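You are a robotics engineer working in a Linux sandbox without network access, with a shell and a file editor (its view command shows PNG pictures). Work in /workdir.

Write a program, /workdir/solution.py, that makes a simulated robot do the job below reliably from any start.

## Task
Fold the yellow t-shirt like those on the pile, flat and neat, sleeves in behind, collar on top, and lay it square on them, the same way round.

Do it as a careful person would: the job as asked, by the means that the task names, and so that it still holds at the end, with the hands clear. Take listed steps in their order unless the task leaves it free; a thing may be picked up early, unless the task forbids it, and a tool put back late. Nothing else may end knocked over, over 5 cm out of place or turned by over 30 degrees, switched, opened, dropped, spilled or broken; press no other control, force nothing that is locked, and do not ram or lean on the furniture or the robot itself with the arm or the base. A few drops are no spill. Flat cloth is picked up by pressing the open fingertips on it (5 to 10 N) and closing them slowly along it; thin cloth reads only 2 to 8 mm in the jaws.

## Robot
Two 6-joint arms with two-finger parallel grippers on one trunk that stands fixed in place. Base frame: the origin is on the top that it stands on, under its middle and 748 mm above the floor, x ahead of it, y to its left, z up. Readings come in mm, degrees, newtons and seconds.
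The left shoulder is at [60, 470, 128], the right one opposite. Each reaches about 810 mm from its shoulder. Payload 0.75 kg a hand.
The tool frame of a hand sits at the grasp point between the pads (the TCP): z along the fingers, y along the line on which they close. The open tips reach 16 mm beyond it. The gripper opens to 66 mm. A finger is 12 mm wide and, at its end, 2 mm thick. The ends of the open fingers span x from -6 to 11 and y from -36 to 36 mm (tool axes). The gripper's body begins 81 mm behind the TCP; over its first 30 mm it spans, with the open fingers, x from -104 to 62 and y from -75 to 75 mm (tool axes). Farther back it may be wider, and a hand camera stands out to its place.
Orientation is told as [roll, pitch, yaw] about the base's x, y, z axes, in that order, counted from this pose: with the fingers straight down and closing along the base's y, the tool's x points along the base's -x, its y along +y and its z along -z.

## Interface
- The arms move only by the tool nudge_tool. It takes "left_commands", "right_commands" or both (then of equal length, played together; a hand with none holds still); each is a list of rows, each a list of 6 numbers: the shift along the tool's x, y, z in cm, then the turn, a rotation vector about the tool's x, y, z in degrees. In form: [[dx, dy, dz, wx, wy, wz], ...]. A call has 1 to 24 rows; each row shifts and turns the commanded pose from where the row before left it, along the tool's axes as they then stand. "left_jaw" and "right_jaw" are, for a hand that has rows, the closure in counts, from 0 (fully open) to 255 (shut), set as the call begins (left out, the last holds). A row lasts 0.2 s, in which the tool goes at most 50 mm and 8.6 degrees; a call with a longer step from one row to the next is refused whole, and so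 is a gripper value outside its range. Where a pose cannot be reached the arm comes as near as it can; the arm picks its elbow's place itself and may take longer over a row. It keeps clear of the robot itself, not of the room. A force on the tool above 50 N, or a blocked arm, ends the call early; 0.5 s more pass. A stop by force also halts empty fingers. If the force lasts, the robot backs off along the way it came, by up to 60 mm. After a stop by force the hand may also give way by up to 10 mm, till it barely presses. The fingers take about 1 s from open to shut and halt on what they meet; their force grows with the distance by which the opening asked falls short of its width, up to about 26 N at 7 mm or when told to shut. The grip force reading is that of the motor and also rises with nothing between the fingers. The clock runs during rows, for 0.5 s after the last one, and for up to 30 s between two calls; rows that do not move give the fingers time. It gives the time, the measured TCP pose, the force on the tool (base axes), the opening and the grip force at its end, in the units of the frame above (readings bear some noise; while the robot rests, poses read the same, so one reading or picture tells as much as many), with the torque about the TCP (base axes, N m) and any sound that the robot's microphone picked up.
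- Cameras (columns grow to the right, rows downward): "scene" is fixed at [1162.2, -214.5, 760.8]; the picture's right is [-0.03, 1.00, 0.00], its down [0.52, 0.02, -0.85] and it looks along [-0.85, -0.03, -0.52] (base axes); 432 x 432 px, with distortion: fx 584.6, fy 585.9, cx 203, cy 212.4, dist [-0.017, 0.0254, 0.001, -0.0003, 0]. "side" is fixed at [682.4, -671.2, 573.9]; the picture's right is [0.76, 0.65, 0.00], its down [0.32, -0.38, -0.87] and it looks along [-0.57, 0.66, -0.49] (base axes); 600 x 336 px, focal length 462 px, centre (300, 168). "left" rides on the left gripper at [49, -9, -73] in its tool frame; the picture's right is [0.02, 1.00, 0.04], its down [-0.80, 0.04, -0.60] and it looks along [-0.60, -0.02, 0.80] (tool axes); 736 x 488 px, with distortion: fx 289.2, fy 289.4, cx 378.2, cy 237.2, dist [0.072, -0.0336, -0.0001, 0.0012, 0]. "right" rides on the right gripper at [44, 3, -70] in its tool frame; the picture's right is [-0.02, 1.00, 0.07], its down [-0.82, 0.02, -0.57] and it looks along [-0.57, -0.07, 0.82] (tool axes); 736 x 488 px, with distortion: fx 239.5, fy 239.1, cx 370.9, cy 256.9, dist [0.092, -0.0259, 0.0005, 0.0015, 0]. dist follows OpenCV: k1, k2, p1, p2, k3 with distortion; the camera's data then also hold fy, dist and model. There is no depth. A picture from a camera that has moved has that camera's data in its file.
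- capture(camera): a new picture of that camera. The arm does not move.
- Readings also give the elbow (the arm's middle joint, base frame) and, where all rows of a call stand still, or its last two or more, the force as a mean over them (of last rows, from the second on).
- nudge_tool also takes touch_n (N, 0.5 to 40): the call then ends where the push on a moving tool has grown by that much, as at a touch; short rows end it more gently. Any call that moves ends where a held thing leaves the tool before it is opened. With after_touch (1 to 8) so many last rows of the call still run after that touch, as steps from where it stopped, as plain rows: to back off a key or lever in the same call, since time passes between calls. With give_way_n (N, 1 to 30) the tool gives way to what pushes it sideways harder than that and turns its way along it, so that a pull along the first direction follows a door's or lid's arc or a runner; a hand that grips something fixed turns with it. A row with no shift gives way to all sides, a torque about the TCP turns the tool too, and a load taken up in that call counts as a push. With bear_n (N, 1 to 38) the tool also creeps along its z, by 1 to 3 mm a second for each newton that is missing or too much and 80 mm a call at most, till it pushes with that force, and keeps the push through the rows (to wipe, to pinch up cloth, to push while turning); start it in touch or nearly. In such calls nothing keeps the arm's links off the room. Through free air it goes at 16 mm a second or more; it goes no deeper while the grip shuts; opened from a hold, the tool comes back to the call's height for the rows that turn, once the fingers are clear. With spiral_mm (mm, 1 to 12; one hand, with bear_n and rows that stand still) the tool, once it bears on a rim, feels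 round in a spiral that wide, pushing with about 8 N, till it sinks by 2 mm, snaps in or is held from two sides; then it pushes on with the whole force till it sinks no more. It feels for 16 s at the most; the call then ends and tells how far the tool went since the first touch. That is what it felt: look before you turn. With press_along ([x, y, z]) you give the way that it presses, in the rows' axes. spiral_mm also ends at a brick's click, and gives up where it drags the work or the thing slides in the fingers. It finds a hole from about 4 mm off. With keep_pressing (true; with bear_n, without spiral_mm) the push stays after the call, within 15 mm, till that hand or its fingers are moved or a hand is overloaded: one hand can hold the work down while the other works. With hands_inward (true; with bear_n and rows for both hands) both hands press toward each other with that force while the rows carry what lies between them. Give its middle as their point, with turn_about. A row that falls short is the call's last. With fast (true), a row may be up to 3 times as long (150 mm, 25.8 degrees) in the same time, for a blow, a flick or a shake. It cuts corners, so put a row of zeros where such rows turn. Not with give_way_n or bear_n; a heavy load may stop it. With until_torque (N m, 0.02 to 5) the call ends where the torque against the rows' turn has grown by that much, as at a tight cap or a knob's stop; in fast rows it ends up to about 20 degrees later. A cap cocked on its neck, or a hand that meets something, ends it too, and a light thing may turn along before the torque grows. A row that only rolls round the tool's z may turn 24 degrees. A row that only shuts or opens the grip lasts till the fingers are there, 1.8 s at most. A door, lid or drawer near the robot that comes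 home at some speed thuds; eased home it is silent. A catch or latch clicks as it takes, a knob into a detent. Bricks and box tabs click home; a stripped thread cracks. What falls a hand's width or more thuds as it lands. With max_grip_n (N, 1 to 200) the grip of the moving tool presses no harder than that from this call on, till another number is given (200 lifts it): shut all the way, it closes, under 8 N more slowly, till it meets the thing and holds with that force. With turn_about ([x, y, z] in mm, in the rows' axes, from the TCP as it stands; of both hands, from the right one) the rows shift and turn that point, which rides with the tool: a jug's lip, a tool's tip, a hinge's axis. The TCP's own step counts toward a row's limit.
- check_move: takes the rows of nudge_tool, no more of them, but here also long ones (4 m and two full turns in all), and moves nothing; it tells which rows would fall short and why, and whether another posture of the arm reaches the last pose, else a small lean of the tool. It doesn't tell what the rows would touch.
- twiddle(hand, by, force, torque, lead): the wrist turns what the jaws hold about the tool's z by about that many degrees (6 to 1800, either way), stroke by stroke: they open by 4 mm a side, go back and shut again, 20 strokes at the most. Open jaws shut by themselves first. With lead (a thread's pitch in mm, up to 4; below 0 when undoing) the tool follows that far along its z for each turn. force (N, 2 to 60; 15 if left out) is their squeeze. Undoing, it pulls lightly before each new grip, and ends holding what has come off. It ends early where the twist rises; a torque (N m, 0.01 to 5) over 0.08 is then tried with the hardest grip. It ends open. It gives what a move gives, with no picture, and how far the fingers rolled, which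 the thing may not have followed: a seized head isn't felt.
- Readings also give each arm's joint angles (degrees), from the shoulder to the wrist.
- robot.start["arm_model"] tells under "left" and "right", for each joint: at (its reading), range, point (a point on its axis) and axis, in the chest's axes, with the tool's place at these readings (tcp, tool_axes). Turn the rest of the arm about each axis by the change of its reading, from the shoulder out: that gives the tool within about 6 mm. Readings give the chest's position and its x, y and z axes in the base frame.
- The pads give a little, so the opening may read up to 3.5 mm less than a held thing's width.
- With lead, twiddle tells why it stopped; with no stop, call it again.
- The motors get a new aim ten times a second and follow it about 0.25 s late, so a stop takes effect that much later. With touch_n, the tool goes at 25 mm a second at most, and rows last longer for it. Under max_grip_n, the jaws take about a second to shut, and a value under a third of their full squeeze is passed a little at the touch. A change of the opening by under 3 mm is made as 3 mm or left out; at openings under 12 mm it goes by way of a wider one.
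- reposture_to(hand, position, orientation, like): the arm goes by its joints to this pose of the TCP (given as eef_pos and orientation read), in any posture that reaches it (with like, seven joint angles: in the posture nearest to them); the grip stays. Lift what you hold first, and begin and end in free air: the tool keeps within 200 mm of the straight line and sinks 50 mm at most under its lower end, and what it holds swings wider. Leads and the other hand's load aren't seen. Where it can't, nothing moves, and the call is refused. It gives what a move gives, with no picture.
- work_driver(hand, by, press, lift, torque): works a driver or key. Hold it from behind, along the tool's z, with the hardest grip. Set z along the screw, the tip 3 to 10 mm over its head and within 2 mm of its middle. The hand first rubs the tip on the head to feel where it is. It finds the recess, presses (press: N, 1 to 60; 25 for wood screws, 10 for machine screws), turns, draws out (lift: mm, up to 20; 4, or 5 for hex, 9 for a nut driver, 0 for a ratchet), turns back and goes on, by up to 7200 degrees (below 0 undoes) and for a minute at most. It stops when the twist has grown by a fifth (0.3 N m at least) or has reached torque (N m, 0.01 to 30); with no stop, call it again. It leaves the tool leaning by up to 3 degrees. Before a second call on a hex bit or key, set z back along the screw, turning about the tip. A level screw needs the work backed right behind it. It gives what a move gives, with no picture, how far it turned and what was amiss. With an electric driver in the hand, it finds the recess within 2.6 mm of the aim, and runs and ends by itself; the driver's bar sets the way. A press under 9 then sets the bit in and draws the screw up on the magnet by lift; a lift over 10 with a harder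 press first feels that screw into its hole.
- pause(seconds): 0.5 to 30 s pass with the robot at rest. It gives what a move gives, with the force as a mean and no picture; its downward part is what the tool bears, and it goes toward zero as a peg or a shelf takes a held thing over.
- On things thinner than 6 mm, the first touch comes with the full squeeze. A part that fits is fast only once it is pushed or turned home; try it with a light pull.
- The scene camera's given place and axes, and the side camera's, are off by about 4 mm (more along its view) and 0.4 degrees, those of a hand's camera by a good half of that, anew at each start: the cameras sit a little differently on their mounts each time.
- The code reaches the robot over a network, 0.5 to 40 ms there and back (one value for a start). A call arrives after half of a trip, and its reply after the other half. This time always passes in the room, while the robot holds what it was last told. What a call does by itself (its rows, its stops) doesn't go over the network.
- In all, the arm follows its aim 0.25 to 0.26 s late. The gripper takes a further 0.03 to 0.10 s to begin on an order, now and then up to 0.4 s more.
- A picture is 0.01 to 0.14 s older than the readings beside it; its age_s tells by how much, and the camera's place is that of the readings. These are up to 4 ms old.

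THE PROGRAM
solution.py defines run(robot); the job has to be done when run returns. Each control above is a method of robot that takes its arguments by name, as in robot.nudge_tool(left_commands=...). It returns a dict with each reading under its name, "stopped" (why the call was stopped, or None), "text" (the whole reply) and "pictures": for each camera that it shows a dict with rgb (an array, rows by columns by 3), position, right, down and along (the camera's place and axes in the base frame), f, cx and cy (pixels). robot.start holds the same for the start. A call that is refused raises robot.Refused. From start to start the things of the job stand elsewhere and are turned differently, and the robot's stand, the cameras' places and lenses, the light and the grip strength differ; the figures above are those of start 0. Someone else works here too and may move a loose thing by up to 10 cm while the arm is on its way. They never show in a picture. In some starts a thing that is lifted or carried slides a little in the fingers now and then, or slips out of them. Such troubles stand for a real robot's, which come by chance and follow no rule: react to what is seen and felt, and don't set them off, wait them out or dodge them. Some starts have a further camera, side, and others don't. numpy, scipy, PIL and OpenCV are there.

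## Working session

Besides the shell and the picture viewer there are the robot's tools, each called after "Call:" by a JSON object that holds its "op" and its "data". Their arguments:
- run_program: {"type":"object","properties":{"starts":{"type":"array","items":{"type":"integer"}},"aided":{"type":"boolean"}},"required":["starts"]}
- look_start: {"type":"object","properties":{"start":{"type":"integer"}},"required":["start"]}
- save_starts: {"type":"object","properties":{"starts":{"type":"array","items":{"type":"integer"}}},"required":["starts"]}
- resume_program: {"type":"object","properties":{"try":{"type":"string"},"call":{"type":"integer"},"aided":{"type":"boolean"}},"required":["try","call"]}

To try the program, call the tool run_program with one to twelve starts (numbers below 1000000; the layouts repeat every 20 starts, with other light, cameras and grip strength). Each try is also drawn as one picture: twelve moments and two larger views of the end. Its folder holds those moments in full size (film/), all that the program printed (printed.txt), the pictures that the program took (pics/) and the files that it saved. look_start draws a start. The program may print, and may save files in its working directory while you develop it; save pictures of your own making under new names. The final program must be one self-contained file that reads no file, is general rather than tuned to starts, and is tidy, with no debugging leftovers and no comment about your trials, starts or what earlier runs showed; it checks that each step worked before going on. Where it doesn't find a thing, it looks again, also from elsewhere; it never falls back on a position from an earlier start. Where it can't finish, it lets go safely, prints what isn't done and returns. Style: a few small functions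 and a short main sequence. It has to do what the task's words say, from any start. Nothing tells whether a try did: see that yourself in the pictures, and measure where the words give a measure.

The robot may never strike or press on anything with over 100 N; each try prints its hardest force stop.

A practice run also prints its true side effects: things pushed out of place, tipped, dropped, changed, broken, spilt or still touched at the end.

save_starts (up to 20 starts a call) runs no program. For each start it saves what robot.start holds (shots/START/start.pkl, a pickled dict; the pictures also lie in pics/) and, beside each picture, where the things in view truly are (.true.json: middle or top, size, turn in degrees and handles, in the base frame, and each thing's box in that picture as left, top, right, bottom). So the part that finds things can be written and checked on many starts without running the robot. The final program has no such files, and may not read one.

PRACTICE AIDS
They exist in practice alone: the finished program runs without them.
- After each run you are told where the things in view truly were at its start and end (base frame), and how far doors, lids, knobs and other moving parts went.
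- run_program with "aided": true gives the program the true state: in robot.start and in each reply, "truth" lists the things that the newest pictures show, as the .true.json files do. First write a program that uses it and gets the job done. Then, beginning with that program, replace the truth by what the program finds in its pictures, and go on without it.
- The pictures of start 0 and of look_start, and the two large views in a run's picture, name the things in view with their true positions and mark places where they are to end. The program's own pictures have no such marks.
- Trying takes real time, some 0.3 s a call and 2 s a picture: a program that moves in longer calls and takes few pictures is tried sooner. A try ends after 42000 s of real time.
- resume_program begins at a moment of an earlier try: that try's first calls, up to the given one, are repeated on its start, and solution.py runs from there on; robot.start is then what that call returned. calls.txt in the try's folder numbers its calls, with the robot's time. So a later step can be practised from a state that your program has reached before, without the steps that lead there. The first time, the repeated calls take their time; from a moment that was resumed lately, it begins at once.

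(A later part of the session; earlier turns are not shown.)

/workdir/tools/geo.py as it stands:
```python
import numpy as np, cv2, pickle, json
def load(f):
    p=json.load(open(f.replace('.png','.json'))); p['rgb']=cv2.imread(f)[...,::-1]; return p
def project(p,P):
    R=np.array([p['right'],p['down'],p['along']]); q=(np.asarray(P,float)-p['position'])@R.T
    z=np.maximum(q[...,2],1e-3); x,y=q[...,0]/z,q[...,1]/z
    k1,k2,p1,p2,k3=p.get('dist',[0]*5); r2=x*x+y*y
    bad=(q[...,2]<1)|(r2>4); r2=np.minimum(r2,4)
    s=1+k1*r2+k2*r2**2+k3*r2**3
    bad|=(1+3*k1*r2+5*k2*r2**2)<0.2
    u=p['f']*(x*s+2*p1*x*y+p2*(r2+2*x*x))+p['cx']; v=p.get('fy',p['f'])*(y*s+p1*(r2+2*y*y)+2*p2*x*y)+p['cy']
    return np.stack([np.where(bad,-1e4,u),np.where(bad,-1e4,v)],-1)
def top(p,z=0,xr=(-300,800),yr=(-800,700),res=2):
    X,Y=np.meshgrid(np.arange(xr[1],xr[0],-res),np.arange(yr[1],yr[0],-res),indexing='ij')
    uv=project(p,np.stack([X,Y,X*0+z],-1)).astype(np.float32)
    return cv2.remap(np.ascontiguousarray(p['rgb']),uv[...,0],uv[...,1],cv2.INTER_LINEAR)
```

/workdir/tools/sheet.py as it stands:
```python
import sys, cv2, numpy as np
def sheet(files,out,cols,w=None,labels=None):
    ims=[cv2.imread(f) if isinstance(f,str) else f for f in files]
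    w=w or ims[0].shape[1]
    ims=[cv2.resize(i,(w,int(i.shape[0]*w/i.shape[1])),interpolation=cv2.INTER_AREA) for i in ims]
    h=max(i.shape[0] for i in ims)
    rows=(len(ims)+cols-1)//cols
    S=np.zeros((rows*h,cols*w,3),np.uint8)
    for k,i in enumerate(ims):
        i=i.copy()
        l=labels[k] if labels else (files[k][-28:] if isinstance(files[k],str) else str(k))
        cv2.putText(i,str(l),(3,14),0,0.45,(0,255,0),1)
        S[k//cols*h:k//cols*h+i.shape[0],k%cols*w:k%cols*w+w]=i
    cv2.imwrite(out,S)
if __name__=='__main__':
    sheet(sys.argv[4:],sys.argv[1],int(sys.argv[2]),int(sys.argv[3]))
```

Call:
{"op": "run_program", "data": {"starts": [16,14,6,4], "aided": true}}

```text
start 16: the program ran to its end; ended at 94 s after 72 calls; force stops 0; side effects: none; picture: runs/006_start16/film.png
truly, at the start (base frame, mm): yellow t-shirt middle [295.0, -188.0, -3.0], its own corners (two of the hem, then the upper outer ends) [[77.0, -56.0, -3.0], [104.0, -356.0, -2.0], [416.0, -409.0, -2.0], [375.0, 50.0, -2.0]], the middle of its top edge [474.0, -172.0, -3.0], 100% lying open; folded yellow t-shirt middle [182.0, 197.0, 46.0], turned 120.0 degrees; folded yellow t-shirt middle [185.0, 192.0, 25.0], turned 121.0 degrees; folded yellow t-shirt middle [187.0, 198.0, 5.0], turned 119.0 degrees
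truly, at the end (base frame, mm): yellow t-shirt middle [202.0, 191.0, 63.0], its own corners (two of the hem, then the upper outer ends) [[199.0, 61.0, -3.0], [79.0, 242.0, 28.0], [135.0, 229.0, 62.0], [170.0, 105.0, 58.0]], the middle of its top edge [116.0, 156.0, 61.0], 35% lying open; folded yellow t-shirt middle [209.0, 212.0, 46.0], turned 121.0 degrees; folded yellow t-shirt middle [185.0, 192.0, 25.0], turned 121.0 degrees; folded yellow t-shirt middle [187.0, 198.0, 5.0], turned 119.0 degrees

start 14: the program ran to its end; ended at 87 s after 72 calls; force stops 0; side effects: none; picture: runs/006_start14/film.png
truly, at the start (base frame, mm): yellow t-shirt middle [292.0, -193.0, -1.0], its own corners (two of the hem, then the upper outer ends) [[83.0, -48.0, -1.0], [91.0, -349.0, 0.0], [400.0, -420.0, 0.0], [387.0, 40.0, 0.0]], the middle of its top edge [472.0, -187.0, -1.0], 100% lying open; folded yellow t-shirt middle [355.0, 187.0, 48.0], turned 90.0 degrees; folded yellow t-shirt middle [353.0, 183.0, 27.0], turned 92.0 degrees; folded yellow t-shirt middle [359.0, 189.0, 7.0], turned 89.0 degrees
truly, at the end (base frame, mm): yellow t-shirt middle [337.0, 105.0, 56.0], its own corners (two of the hem, then the upper outer ends) [[266.0, 29.0, 15.0], [344.0, 61.0, -2.0], [206.0, 173.0, 0.0], [310.0, 128.0, 77.0]], the middle of its top edge [294.0, 47.0, 52.0], 27% lying open; folded yellow t-shirt middle [355.0, 187.0, 48.0], turned 90.0 degrees; folded yellow t-shirt middle [353.0, 183.0, 27.0], turned 92.0 degrees; folded yellow t-shirt middle [359.0, 189.0, 7.0], turned 89.0 degrees; price stand middle [-58.0, 302.0, 53.0], turned 130.0 degrees

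start 6: the program ran to its end; ended at 87 s after 73 calls; force stops 0; side effects: none; picture: runs/006_start6/film.png
truly, at the start (base frame, mm): yellow t-shirt middle [303.0, -195.0, -1.0], its own corners (two of the hem, then the upper outer ends) [[90.0, -56.0, -1.0], [106.0, -356.0, -1.0], [416.0, -420.0, 0.0], [391.0, 40.0, 0.0]], the middle of its top edge [483.0, -185.0, -1.0], 100% lying open; folded yellow t-shirt middle [245.0, 168.0, 48.0], turned 73.0 degrees; folded yellow t-shirt middle [246.0, 164.0, 27.0], turned 74.0 degrees; folded yellow t-shirt middle [253.0, 168.0, 7.0], turned 71.0 degrees
truly, at the end (base frame, mm): yellow t-shirt middle [207.0, 114.0, 67.0], its own corners (two of the hem, then the upper outer ends) [[150.0, 85.0, 19.0], [203.0, 99.0, 59.0], [138.0, 202.0, -2.0], [168.0, 136.0, 75.0]], the middle of its top edge [140.0, 128.0, 41.0], 23% lying open; folded yellow t-shirt middle [245.0, 167.0, 48.0], turned 73.0 degrees; folded yellow t-shirt middle [246.0, 164.0, 27.0], turned 74.0 degrees; folded yellow t-shirt middle [253.0, 168.0, 7.0], turned 71.0 degrees

start 4: the program ran to its end; ended at 89 s after 73 calls; force stops 0; side effects: none; picture: runs/006_start4/film.png
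truly, at the start (base frame, mm): yellow t-shirt middle [292.0, -186.0, -2.0], its own corners (two of the hem, then the upper outer ends) [[78.0, -48.0, -3.0], [96.0, -348.0, -2.0], [406.0, -410.0, -1.0], [379.0, 50.0, -1.0]], the middle of its top edge [472.0, -175.0, -3.0], 100% lying open; folded yellow t-shirt middle [223.0, 193.0, 46.0], turned 80.0 degrees; folded yellow t-shirt middle [223.0, 188.0, 26.0], turned 82.0 degrees; folded yellow t-shirt middle [230.0, 193.0, 6.0], turned 79.0 degrees
truly, at the end (base frame, mm): yellow t-shirt middle [224.0, 184.0, 70.0], its own corners (two of the hem, then the upper outer ends) [[115.0, 101.0, 44.0], [172.0, 294.0, 56.0], [176.0, 251.0, 71.0], [168.0, 180.0, 65.0]], the middle of its top edge [136.0, 170.0, 73.0], 33% lying open; folded yellow t-shirt middle [223.0, 192.0, 46.0], turned 80.0 degrees; folded yellow t-shirt middle [223.0, 188.0, 26.0], turned 82.0 degrees; folded yellow t-shirt middle [230.0, 193.0, 6.0], turned 79.0 degrees
```

```bash
cd /workdir; for d in $(ls -d runs/* | tail -4); do echo $d; grep "^\[" $d/log.txt | tail -1; tail -1 $d/log.txt; done; F=""; for d in $(ls -d runs/* | tail -4); do F="$F $(ls $d/pics/*right.png | tail -4 | head -1) $(ls $d/pics/*side.png | tail -4 | head -1)  $(ls $d/pics/*side.png | tail -1) $(ls $d/pics/*left.png | tail -1)"; done; python3 tools/sheet.py view/a.png 4 480 $F
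```

```text
runs/006_start14
[496] t87.2 r aim [ 270. -240.  300.] err [ 2.7  4.8 -4.8] 0.7 F [3.1, 3.5, 1.8] w 66.0 
   T {'centre': [337.0, 105.0, 56.0], 'corners': [[266.0, 29.0, 15.0], [361.0, 6.0, 34.0], [444.0, 118.0, 78.0], [205.0, 202.0, 36.0]], 'top_z': 94.0, 'own_corners': [[266.0, 29.0, 15.0], [344.0, 61.0, -2.0], [206.0, 173.0, 0.0], [310.0, 128.0, 77.0]], 'lies_open': 0.27, 'neck': [294.0, 47.0, 52.0]}
runs/006_start16
[502] t94.2 r aim [ 270. -240.  300.] err [ 2.5  4.  -2.2] 0.3 F [2.6, 3.3, 2.7] w 65.7 
   T {'centre': [202.0, 191.0, 63.0], 'corners': [[79.0, 242.0, 28.0], [208.0, 57.0, 0.0], [313.0, 166.0, 72.0], [221.0, 319.0, 78.0]], 'top_z': 90.0, 'own_corners': [[199.0, 61.0, -3.0], [79.0, 242.0, 28.0], [135.0, 229.0, 62.0], [170.0, 105.0, 58.0]], 'lies_open': 0.35, 'neck': [116.0, 156.0, 61.0]}
runs/006_start4
[451] t89.3 r aim [ 270. -240.  300.] err [ 3.3  2.8 -6.3] 0.8 F [2.5, 4.1, 3.0] w 65.7 
   T {'centre': [224.0, 184.0, 70.0], 'corners': [[108.0, 108.0, 50.0], [304.0, 95.0, 75.0], [321.0, 253.0, 81.0], [181.0, 305.0, 85.0]], 'top_z': 94.0, 'own_corners': [[115.0, 101.0, 44.0], [172.0, 294.0, 56.0], [176.0, 251.0, 71.0], [168.0, 180.0, 65.0]], 'lies_open': 0.33, 'neck': [136.0, 170.0, 73.0]}
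runs/006_start6
[480] t86.7 r aim [ 270. -240.  300.] err [ 2.1  5.7 -4.2] 0.4 F [2.6, 2.9, 2.0] w 66.0 
   T {'centre': [207.0, 114.0, 67.0], 'corners': [[105.0, 102.0, 27.0], [229.0, 40.0, 59.0], [313.0, 91.0, 86.0], [145.0, 236.0, 43.0]], 'top_z': 115.0, 'own_corners': [[150.0, 85.0, 19.0], [203.0, 99.0, 59.0], [138.0, 202.0, -2.0], [168.0, 136.0, 75.0]], 'lies_open': 0.23, 'neck': [140.0, 128.0, 41.0]}
```

View /workdir/view/a.png

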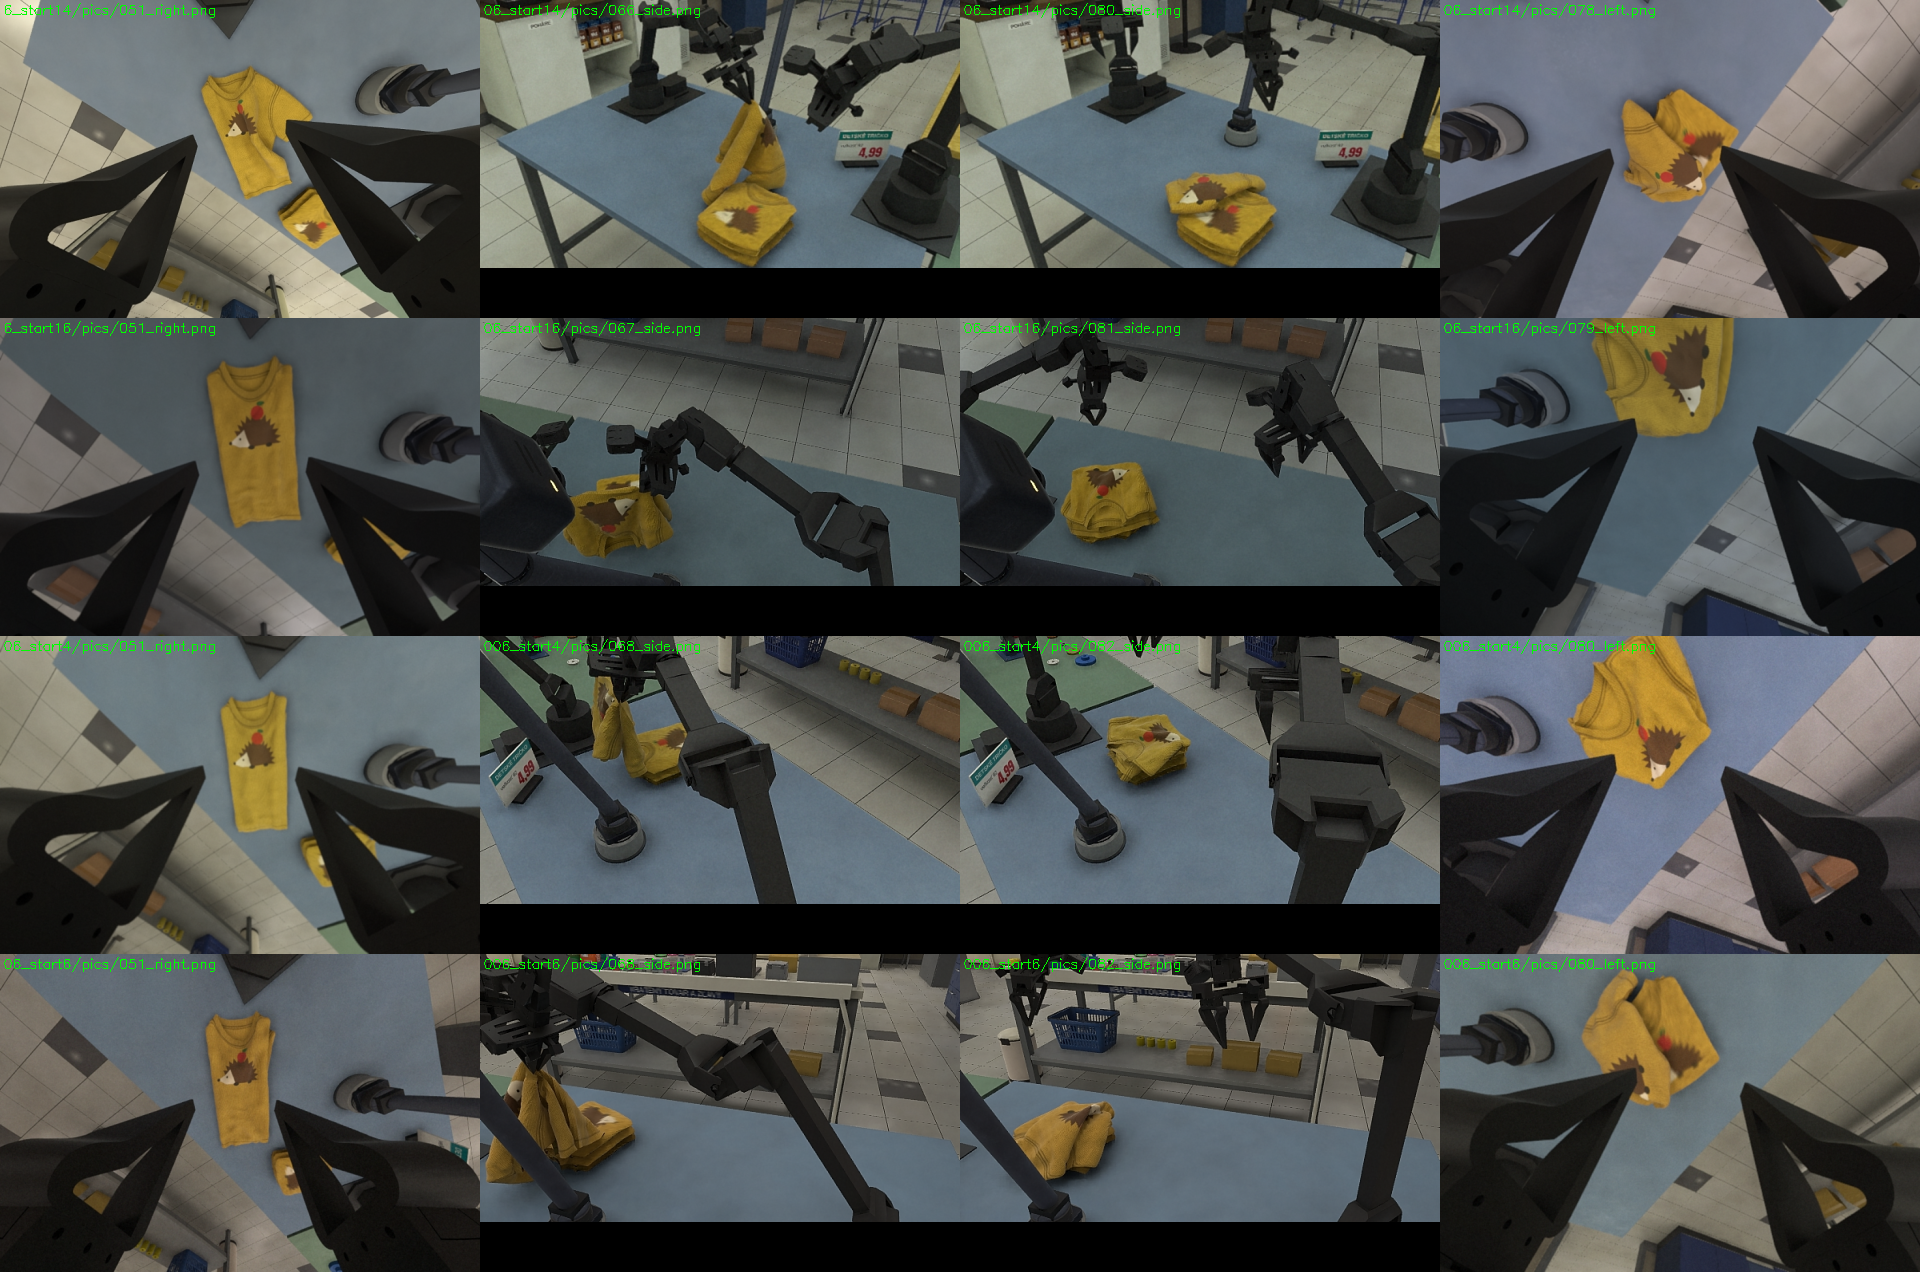

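```bash
cd /workdir; for s in 14 6; do echo $s; grep "^\[" runs/006_start$s/log.txt | sed -n '21,46p' | cut -c1-130 | awk '$NF<20 || /stopped/ || $NF>30 && $NF<50'; done; grep "^   T" runs/006_start16/log.txt | tail -8 | sed "s/.*'top_z/top/"; grep "^\[" runs/006_start16/log.txt | tail -10;  d=runs/006_start16; e=runs/006_start4; python3 - <<E
import cv2,sys,glob
sys.path.insert(0,'tools')
from sheet import sheet
f=lambda d,c:sorted(glob.glob(d+'/pics/*'+c+'.png'))
I=[cv2.imread(x)[150:330,120:360] for x in f('$d','scene')[-5:]]+[cv2.imread(x)[0:324,0:432] for x in f('$e','scene')[-5:]]
sheet(I,'view/a.png',5,380)
E
```

```text
14
[182] t40.0 l aim [304.  18.  42.] err [ 1.1  6.4 -2.3] 1.5 F [-2.7, 4.2, 0.1] w 36.0 
[182] t40.0 r aim [ 134. -276.   42.] err [ 1.6  0.9 -2.3] 1.1 F [1.1, 2.1, -0.2] w 36.0 
[185] t41.5 l aim [304.  18.  -8.] err [4.  0.9 7.2] 1.0 F [-0.3, 0.3, 12.0] w 36.3 
[185] t41.5 r aim [ 134. -276.   -8.] err [3.6 3.9 6.2] 1.2 F [-3.6, -5.6, 30.9] w 36.0 
[221] t47.1 l aim [304.  18.  -8.] err [ 3.1 -0.3  6.9] 1.2 F [-1.6, 0.2, 8.2] w 5.2 
[221] t47.1 r aim [ 134. -276.   -8.] err [8.9 4.8 6.3] 1.9 F [2.2, -4.6, 22.8] w 5.7 
[235] t49.1 l aim [414. -46. 152.] err [ -99.5   60.5 -118.3] 22.6 F [-2.4, 3.5, -1.0] w 4.9 stopped in row 4 (right hand): the he
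[235] t49.1 r aim [ 244. -340.  152.] err [ -98.3   52.9 -118.7] 1.1 F [1.0, 0.5, 0.6] w 0.0 stopped in row 4 (right hand): the he
[256] t52.8 l aim [312.  13.  12.] err [ 2.9  0.9 -5.9] 0.8 F [2.1, -5.1, -1.8] w 3.2 
[256] t52.8 r aim [ 142. -281.   12.] err [ 1.2 -2.   1.2] 0.5 F [0.5, -1.5, 0.9] w 0.0 
[274] t62.2 l aim [ 220. -149.   42.] err [-2.4  2.1  0.2] 0.7 F [-1.0, 8.0, 0.0] w 44.0 
[274] t62.2 r aim [ 344. -221.   42.] err [0.1 0.4 2. ] 0.3 F [0.6, 0.5, 2.2] w 44.0 
[277] t63.5 l aim [ 220. -149.   -4.] err [ 0.1 -2.3  7.6] 0.6 F [-0.6, -1.4, 1.0] w 44.0 
[277] t63.5 r aim [ 344. -221.   -4.] err [0.7 1.4 4.1] 0.5 F [0.6, 0.3, 5.0] w 43.9 
[341] t69.1 l aim [ 220. -149.   -4.] err [ 0.8 -2.2  5.8] 0.7 F [-0.3, -0.8, 1.9] w 0.0 
[341] t69.1 r aim [ 344. -221.   -4.] err [0.7 2.4 3.2] 0.7 F [-1.2, -0.6, 5.1] w 6.8 
[381] t72.6 l aim [ 220. -149.  227.] err [ -0.6  -1.1 -13. ] 1.2 F [1.9, -10.3, 2.4] w 0.0 
[381] t72.6 r aim [ 344. -221.  227.] err [  1.4   0.5 -11.6] 1.6 F [-0.2, 1.0, -1.8] w 6.6 
[428] t77.5 l aim [240. 259. 263.] err [ 2.3  0.5 -0.6] 0.8 F [4.4, -1.1, 1.8] w 0.0 
6
[172] t40.5 l aim [304.  18.  42.] err [-1.1  4.7  3. ] 0.6 F [-2.0, 4.1, -0.2] w 36.0 
[172] t40.5 r aim [ 134. -276.   42.] err [ 3.   0.7 -0.1] 0.9 F [0.6, 3.5, -0.1] w 36.0 
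[176] t42.0 l aim [304.  18.  -8.] err [ 2.1 -0.7  7.6] 0.6 F [0.1, 0.2, 5.0] w 36.0 
[176] t42.0 r aim [ 134. -276.   -8.] err [4.3 4.6 6. ] 1.3 F [-1.3, -5.8, 26.7] w 36.0 
[194] t44.2 l aim [304.  18.  -8.] err [ 0.8 -1.5  6.6] 0.7 F [0.5, -0.9, 3.8] w 2.1 
[194] t44.2 r aim [ 134. -276.   -8.] err [6.2 6.5 6. ] 1.8 F [-0.9, -1.8, 29.9] w 2.4 
[218] t47.6 l aim [414. -46. 152.] err [-5.2  2.5 -0.4] 0.5 F [-3.1, 5.9, -1.2] w 2.1 
[218] t47.6 r aim [ 244. -340.  152.] err [-2.9 -1.5 -4.2] 0.2 F [-2.1, -1.1, -1.5] w 2.1 
[237] t50.6 l aim [312.  13.  12.] err [ 3.4  3.5 -5.4] 0.9 F [1.5, -5.5, -1.9] w 2.1 
[237] t50.6 r aim [ 142. -281.   12.] err [ 4.2 -5.   1.2] 0.8 F [0.4, -3.4, 0.9] w 2.1 
[254] t59.8 l aim [ 220. -149.   42.] err [-4.5  3.7  3.3] 0.6 F [-1.2, 6.5, -0.1] w 44.1 
[254] t59.8 r aim [ 344. -221.   42.] err [2.5 3.3 2.5] 0.7 F [0.6, -0.6, 1.5] w 44.1 
[258] t61.1 l aim [ 220. -149.   -4.] err [-0.2 -0.1  6.1] 0.4 F [0.4, -0.3, 1.9] w 44.1 
[258] t61.1 r aim [ 344. -221.   -4.] err [2.1 2.4 4.9] 0.8 F [-0.2, 0.1, 6.4] w 44.1 
[300] t66.7 l aim [ 220. -149.   -4.] err [0.8 0.9 2.7] 0.4 F [0.3, -2.1, 0.5] w 1.8 
[300] t66.7 r aim [ 344. -221.   -4.] err [2.2 2.1 4.5] 0.7 F [-1.6, -1.3, 6.0] w 6.0 
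[339] t70.6 l aim [ 220. -149.  227.] err [  0.5   1.7 -17.2] 2.4 F [-0.4, -2.2, -1.4] w 0.0 
[339] t70.6 r aim [ 344. -221.  227.] err [-1.  -1.2 -9. ] 1.3 F [0.4, 0.2, -3.1] w 4.8 
[392] t76.0 l aim [165. 241. 264.] err [2.6 1.  1.5] 0.4 F [2.0, -2.4, 1.0] w 0.0 
top': 21.0, 'own_corners': [[430.0, -35.0, -2.0], [330.0, 18.0, -3.0], [248.0, -272.0, 0.0], [203.0, -237.0, -4.0]], 'lies_open': 0.58, 'neck': [196.0, -329.0, -3.0]}
top': 21.0, 'own_corners': [[430.0, -35.0, -3.0], [330.0, 17.0, -3.0], [249.0, -272.0, 1.0], [204.0, -237.0, -4.0]], 'lies_open': 0.57, 'neck': [200.0, -330.0, -3.0]}
top': 23.0, 'own_corners': [[429.0, -46.0, -2.0], [321.0, 5.0, -3.0], [255.0, -264.0, 1.0], [211.0, -232.0, -4.0]], 'lies_open': 0.52, 'neck': [210.0, -315.0, -3.0]}
top': 232.0, 'own_corners': [[389.0, -211.0, 30.0], [232.0, -131.0, 9.0], [245.0, -171.0, 87.0], [331.0, -212.0, 62.0]], 'lies_open': 0.15, 'neck': [280.0, -211.0, 43.0]}
top': 279.0, 'own_corners': [[160.0, 56.0, 76.0], [51.0, 219.0, 67.0], [45.0, 173.0, 145.0], [114.0, 84.0, 108.0]], 'lies_open': 0.16, 'neck': [55.0, 122.0, 95.0]}
top': 179.0, 'own_corners': [[187.0, 51.0, -3.0], [59.0, 230.0, 21.0], [105.0, 208.0, 61.0], [136.0, 93.0, 52.0]], 'lies_open': 0.21, 'neck': [82.0, 143.0, 41.0]}
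top': 102.0, 'own_corners': [[198.0, 61.0, -3.0], [78.0, 242.0, 28.0], [135.0, 229.0, 63.0], [169.0, 105.0, 58.0]], 'lies_open': 0.34, 'neck': [115.0, 156.0, 61.0]}
top': 90.0, 'own_corners': [[199.0, 61.0, -3.0], [79.0, 242.0, 28.0], [135.0, 229.0, 62.0], [170.0, 105.0, 58.0]], 'lies_open': 0.35, 'neck': [116.0, 156.0, 61.0]}
[455] t85.8 l aim [120. 244. 161.] err [1.4 1.7 0.5] 1.2 F [1.2, -1.9, 2.6] w 3.4 
[455] t85.8 r aim [192. 120. 161.] err [ 4.3 -3.5 -4.9] 1.5 F [-2.9, -6.3, -0.9] w 4.2 
[476] t88.1 l aim [220. 302.  76.] err [-1.7  1.8  1.2] 0.5 F [-2.5, -0.3, 0.1] w 3.4 
[476] t88.1 r aim [292. 177.  76.] err [-1.4 -0.8 -2.4] 1.3 F [-4.3, -5.4, 0.4] w 3.0 
[492] t89.8 l aim [220. 302.  76.] err [-1.   2.5  1.4] 0.4 F [-1.3, -0.2, -0.8] w 25.5 
[492] t89.8 r aim [292. 177.  76.] err [-2.9 -0.2 -1.8] 1.2 F [0.7, 0.2, 0.4] w 25.8 
[501] t91.2 l aim [233. 325. 124.] err [-2.1 -0.3 -1.1] 0.4 F [0.1, -0.7, -2.3] w 25.5 
[501] t91.2 r aim [310. 151. 115.] err [  1.8  -0.2 -25.3] 2.6 F [2.5, 2.0, -2.6] w 25.8 
[502] t94.2 l aim [270. 220. 300.] err [-0.   1.1 -0.8] 0.7 F [-2.7, 2.7, -3.6] w 65.7 
[502] t94.2 r aim [ 270. -240.  300.] err [ 2.5  4.  -2.2] 0.3 F [2.6, 3.3, 2.7] w 65.7 
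```

View /workdir/view/a.png

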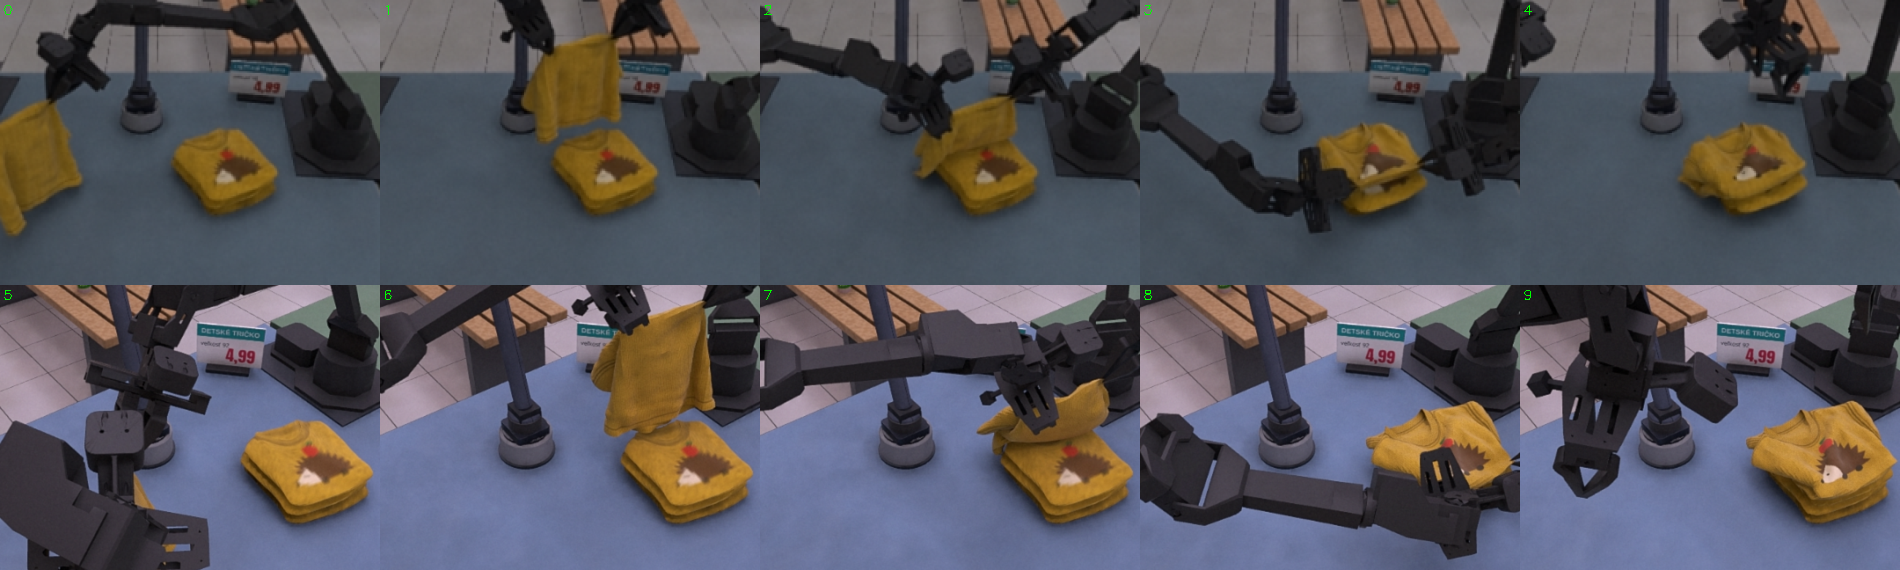

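```bash
cd /workdir; grep -h stopped runs/006_start14/log.txt | head -1 | sed 's/.*stopped/stopped/'; for s in 16 4; do echo $s; grep "^\[" runs/006_start$s/log.txt | grep "220. -149\|344. -221" | tail -6; done; python3 - <<E
import cv2,sys,glob
sys.path.insert(0,'tools')
from sheet import sheet
f=lambda d,c:sorted(glob.glob('runs/006_start%d/pics/*'%d+c+'.png'))
I=[f(14,'right')[5],f(14,'right')[6],f(14,'left')[6],f(16,'right')[6],f(16,'left')[-3],f(16,'left')[-2],f(4,'right')[-2],f(4,'left')[-2]]
sheet([cv2.imread(x)[:400,120:620] for x in I],'view/a.png',4,420,[x[8:] for x in I])
E
```

```text
stopped in row 4 (right hand): the held thing left the tool; the commanded pose is now the measured one
16
[295] t69.4 l aim [ 220. -149.   -6.] err [ 2.  -2.7 11.6] 1.7 F [-1.0, 0.2, 10.8] w 44.1 
[295] t69.4 r aim [ 344. -221.   -6.] err [1.8 0.7 6. ] 0.6 F [1.0, -0.5, 8.0] w 43.7 
[362] t75.0 l aim [ 220. -149.   -6.] err [ 8.1 -1.9 11.1] 1.9 F [0.4, 0.0, 13.7] w 4.2 
[362] t75.0 r aim [ 344. -221.   -6.] err [2.7 2.1 5.5] 0.9 F [-1.5, -1.3, 6.8] w 5.3 
[404] t78.8 l aim [ 220. -149.  225.] err [ -0.2  -1.9 -21.7] 2.6 F [2.4, -9.4, 1.9] w 3.8 
[404] t78.8 r aim [ 344. -221.  225.] err [ 0.1 -0.2 -9.3] 1.4 F [1.2, 0.2, -2.6] w 4.6 
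4
[266] t64.8 l aim [ 220. -149.   -6.] err [ 2.5 -0.5  6.4] 0.6 F [-0.7, -2.1, 4.0] w 44.1 
[266] t64.8 r aim [ 344. -221.   -6.] err [4.8 0.8 3.9] 0.5 F [0.6, 0.4, 2.5] w 44.5 
[300] t70.3 l aim [ 220. -149.   -6.] err [ 3.3 -0.5  5.9] 0.9 F [0.1, 5.4, 4.5] w 4.2 
[300] t70.3 r aim [ 344. -221.   -6.] err [4.2 1.3 2.9] 0.4 F [-0.6, -1.2, 3.2] w 4.6 
[324] t73.9 l aim [ 220. -149.  225.] err [ -0.9  -2.5 -15.2] 1.7 F [1.4, -8.8, 3.0] w 3.8 
[324] t73.9 r aim [ 344. -221.  225.] err [  2.   -0.3 -10.2] 1.2 F [0.0, 0.3, -1.6] w 4.6 
```

View /workdir/view/a.png

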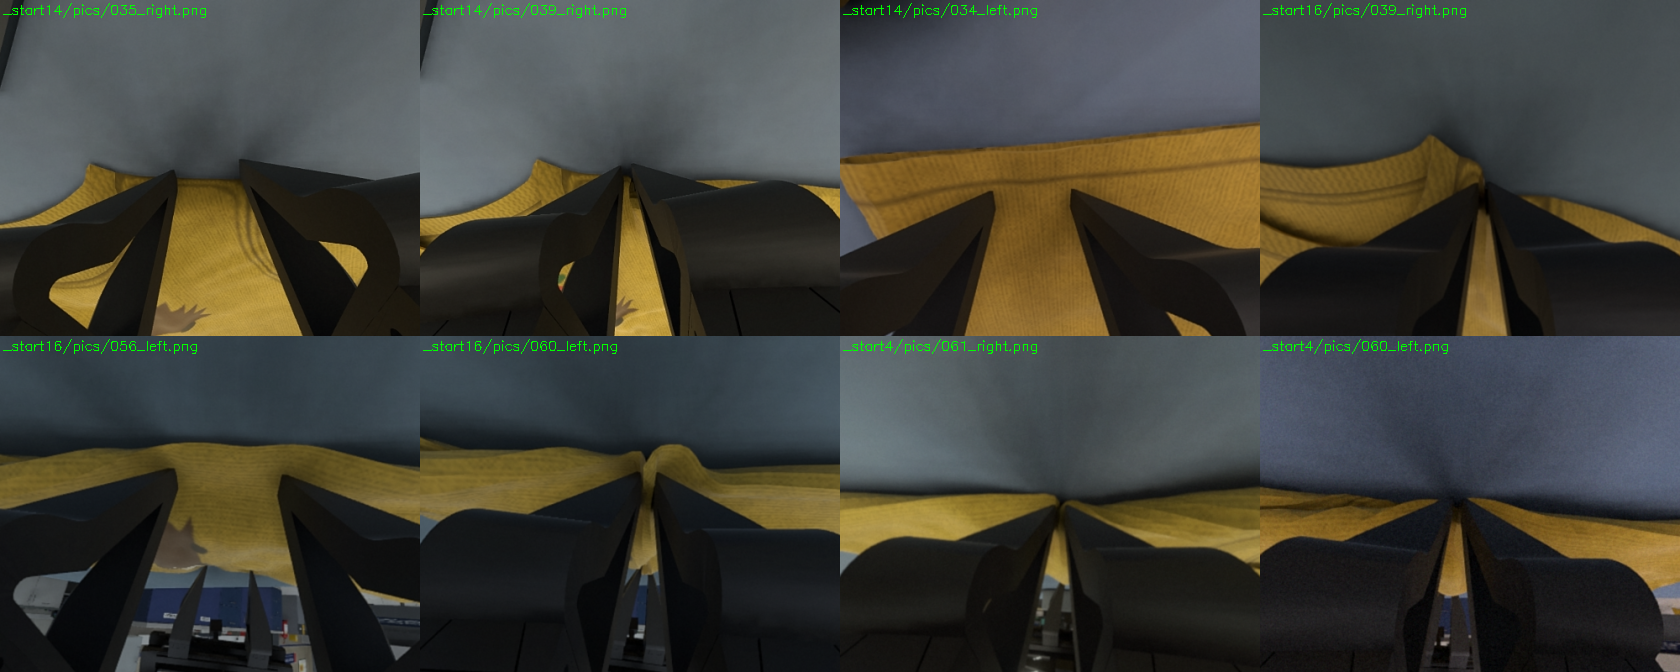

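```bash
cd /workdir; cat > /tmp/a.py <<'E'
import sys,glob; sys.path.insert(0,'tools')
from geo import *; from sheet import sheet
A=np.radians(-120); u=np.array([np.cos(A),np.sin(A),0]); v=np.array([-u[1],u[0],0]); o=np.array([285,-180,0])-199*u
ims=[]
for s,c in [(16,'side'),(4,'scene'),(6,'scene'),(14,'scene')]:
    L=[eval(l[4:]) for l in open(f'runs/006_start{s}/log.txt') if l.startswith('   T')]
    for k in (4,9):
        t=L[k]; g=lambda q:(int((q-o)@u),int((q-o)@v))
        print(s,k,'own',[g(q) for q in t['own_corners']],'neck',g(t['neck']),'corn',[g(q) for q in t['corners']],t['top_z'])
    F=sorted(glob.glob(f'runs/006_start{s}/pics/*{c}.png'))
    for k in (3,6):
        p=load(F[k]); Aa,S=np.meshgrid(np.arange(430,-30,-1),np.arange(150,-270,-1),indexing='ij')
        uv=project(p,o+Aa[...,None]*u+S[...,None]*v).astype(np.float32)
        im=cv2.remap(np.ascontiguousarray(p['rgb']),uv[...,0],uv[...,1],cv2.INTER_CUBIC)[...,::-1].copy()
        cv2.rectangle(im,(60,30),(240,430),(0,0,255),1); ims.append(im)
sheet(ims[:6],'view/a.png',6,320)
E
python3 /tmp/a.py
```

```text
16 4 own [(5, 47), (-12, -124), (275, -213), (293, -36)] neck (373, -3) corn [(295, -204), (366, 81), (1, 83), (-12, -124)] 20.0
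16 9 own [(0, 53), (5, -60), (297, 13), (289, -42)] neck (372, -2) corn [(361, -83), (368, 82), (1, 83), (-2, -95)] 21.0
4 4 own [(-6, 44), (-6, -129), (293, -211), (299, -46)] neck (375, 10) corn [(302, -205), (366, 90), (-2, 87), (-6, -129)] 17.0
4 9 own [(-2, 40), (14, -42), (303, 21), (298, -48)] neck (377, 8) corn [(369, -67), (367, 88), (1, 84), (-1, -83)] 24.0
6 4 own [(4, 37), (4, -131), (303, -198), (303, -41)] neck (383, 6) corn [(320, -200), (369, 85), (7, 79), (4, -131)] 20.0
6 9 own [(11, 33), (37, -38), (318, -3), (304, -46)] neck (387, 8) corn [(383, -67), (374, 88), (14, 80), (20, -86)] 30.0
14 4 own [(-22, 52), (-9, -148), (300, -207), (279, -29)] neck (360, 26) corn [(300, -207), (369, 77), (-20, 81), (-9, -148)] 24.0
14 9 own [(-25, 38), (1, -22), (193, -169), (272, -30)] neck (348, 10) corn [(352, -42), (343, 91), (-22, 85), (-6, -79)] 45.0
```

View /workdir/view/a.png

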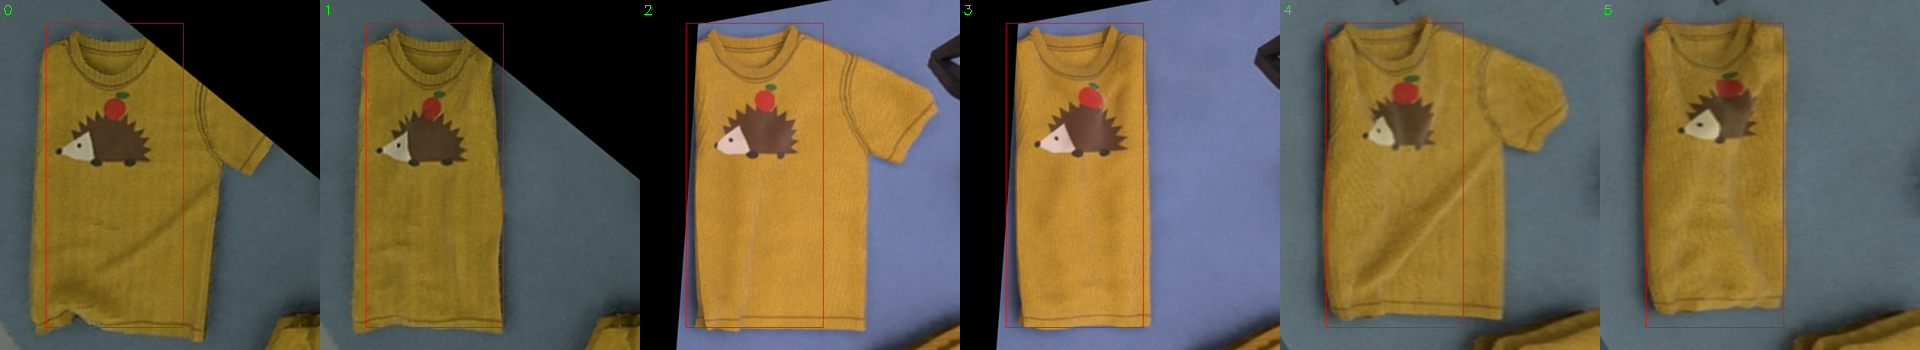

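Call:
{"op": "save_starts", "data": {"starts": [36,56,76,96,116,136,156,176,196,216,236]}}

```text
shots/36: start.pkl, pics/000_scene.true.json, pics/000_right.true.json, pics/000_left.true.json, pics/000_side.true.json
shots/56: start.pkl, pics/000_scene.true.json, pics/000_right.true.json, pics/000_left.true.json, pics/000_side.true.json
shots/76: start.pkl, pics/000_scene.true.json, pics/000_right.true.json, pics/000_left.true.json, pics/000_side.true.json
shots/96: start.pkl, pics/000_scene.true.json, pics/000_right.true.json, pics/000_left.true.json, pics/000_side.true.json
shots/116: start.pkl, pics/000_scene.true.json, pics/000_right.true.json, pics/000_left.true.json, pics/000_side.true.json
shots/136: start.pkl, pics/000_scene.true.json, pics/000_right.true.json, pics/000_left.true.json, pics/000_side.true.json
shots/156: start.pkl, pics/000_scene.true.json, pics/000_right.true.json, pics/000_left.true.json, pics/000_side.true.json
shots/176: start.pkl, pics/000_scene.true.json, pics/000_right.true.json, pics/000_left.true.json, pics/000_side.true.json
shots/196: start.pkl, pics/000_scene.true.json, pics/000_right.true.json, pics/000_left.true.json, pics/000_side.true.json
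shots/216: start.pkl, pics/000_scene.true.json, pics/000_right.true.json, pics/000_left.true.json, pics/000_side.true.json
shots/236: start.pkl, pics/000_scene.true.json, pics/000_right.true.json, pics/000_left.true.json, pics/000_side.true.json
```

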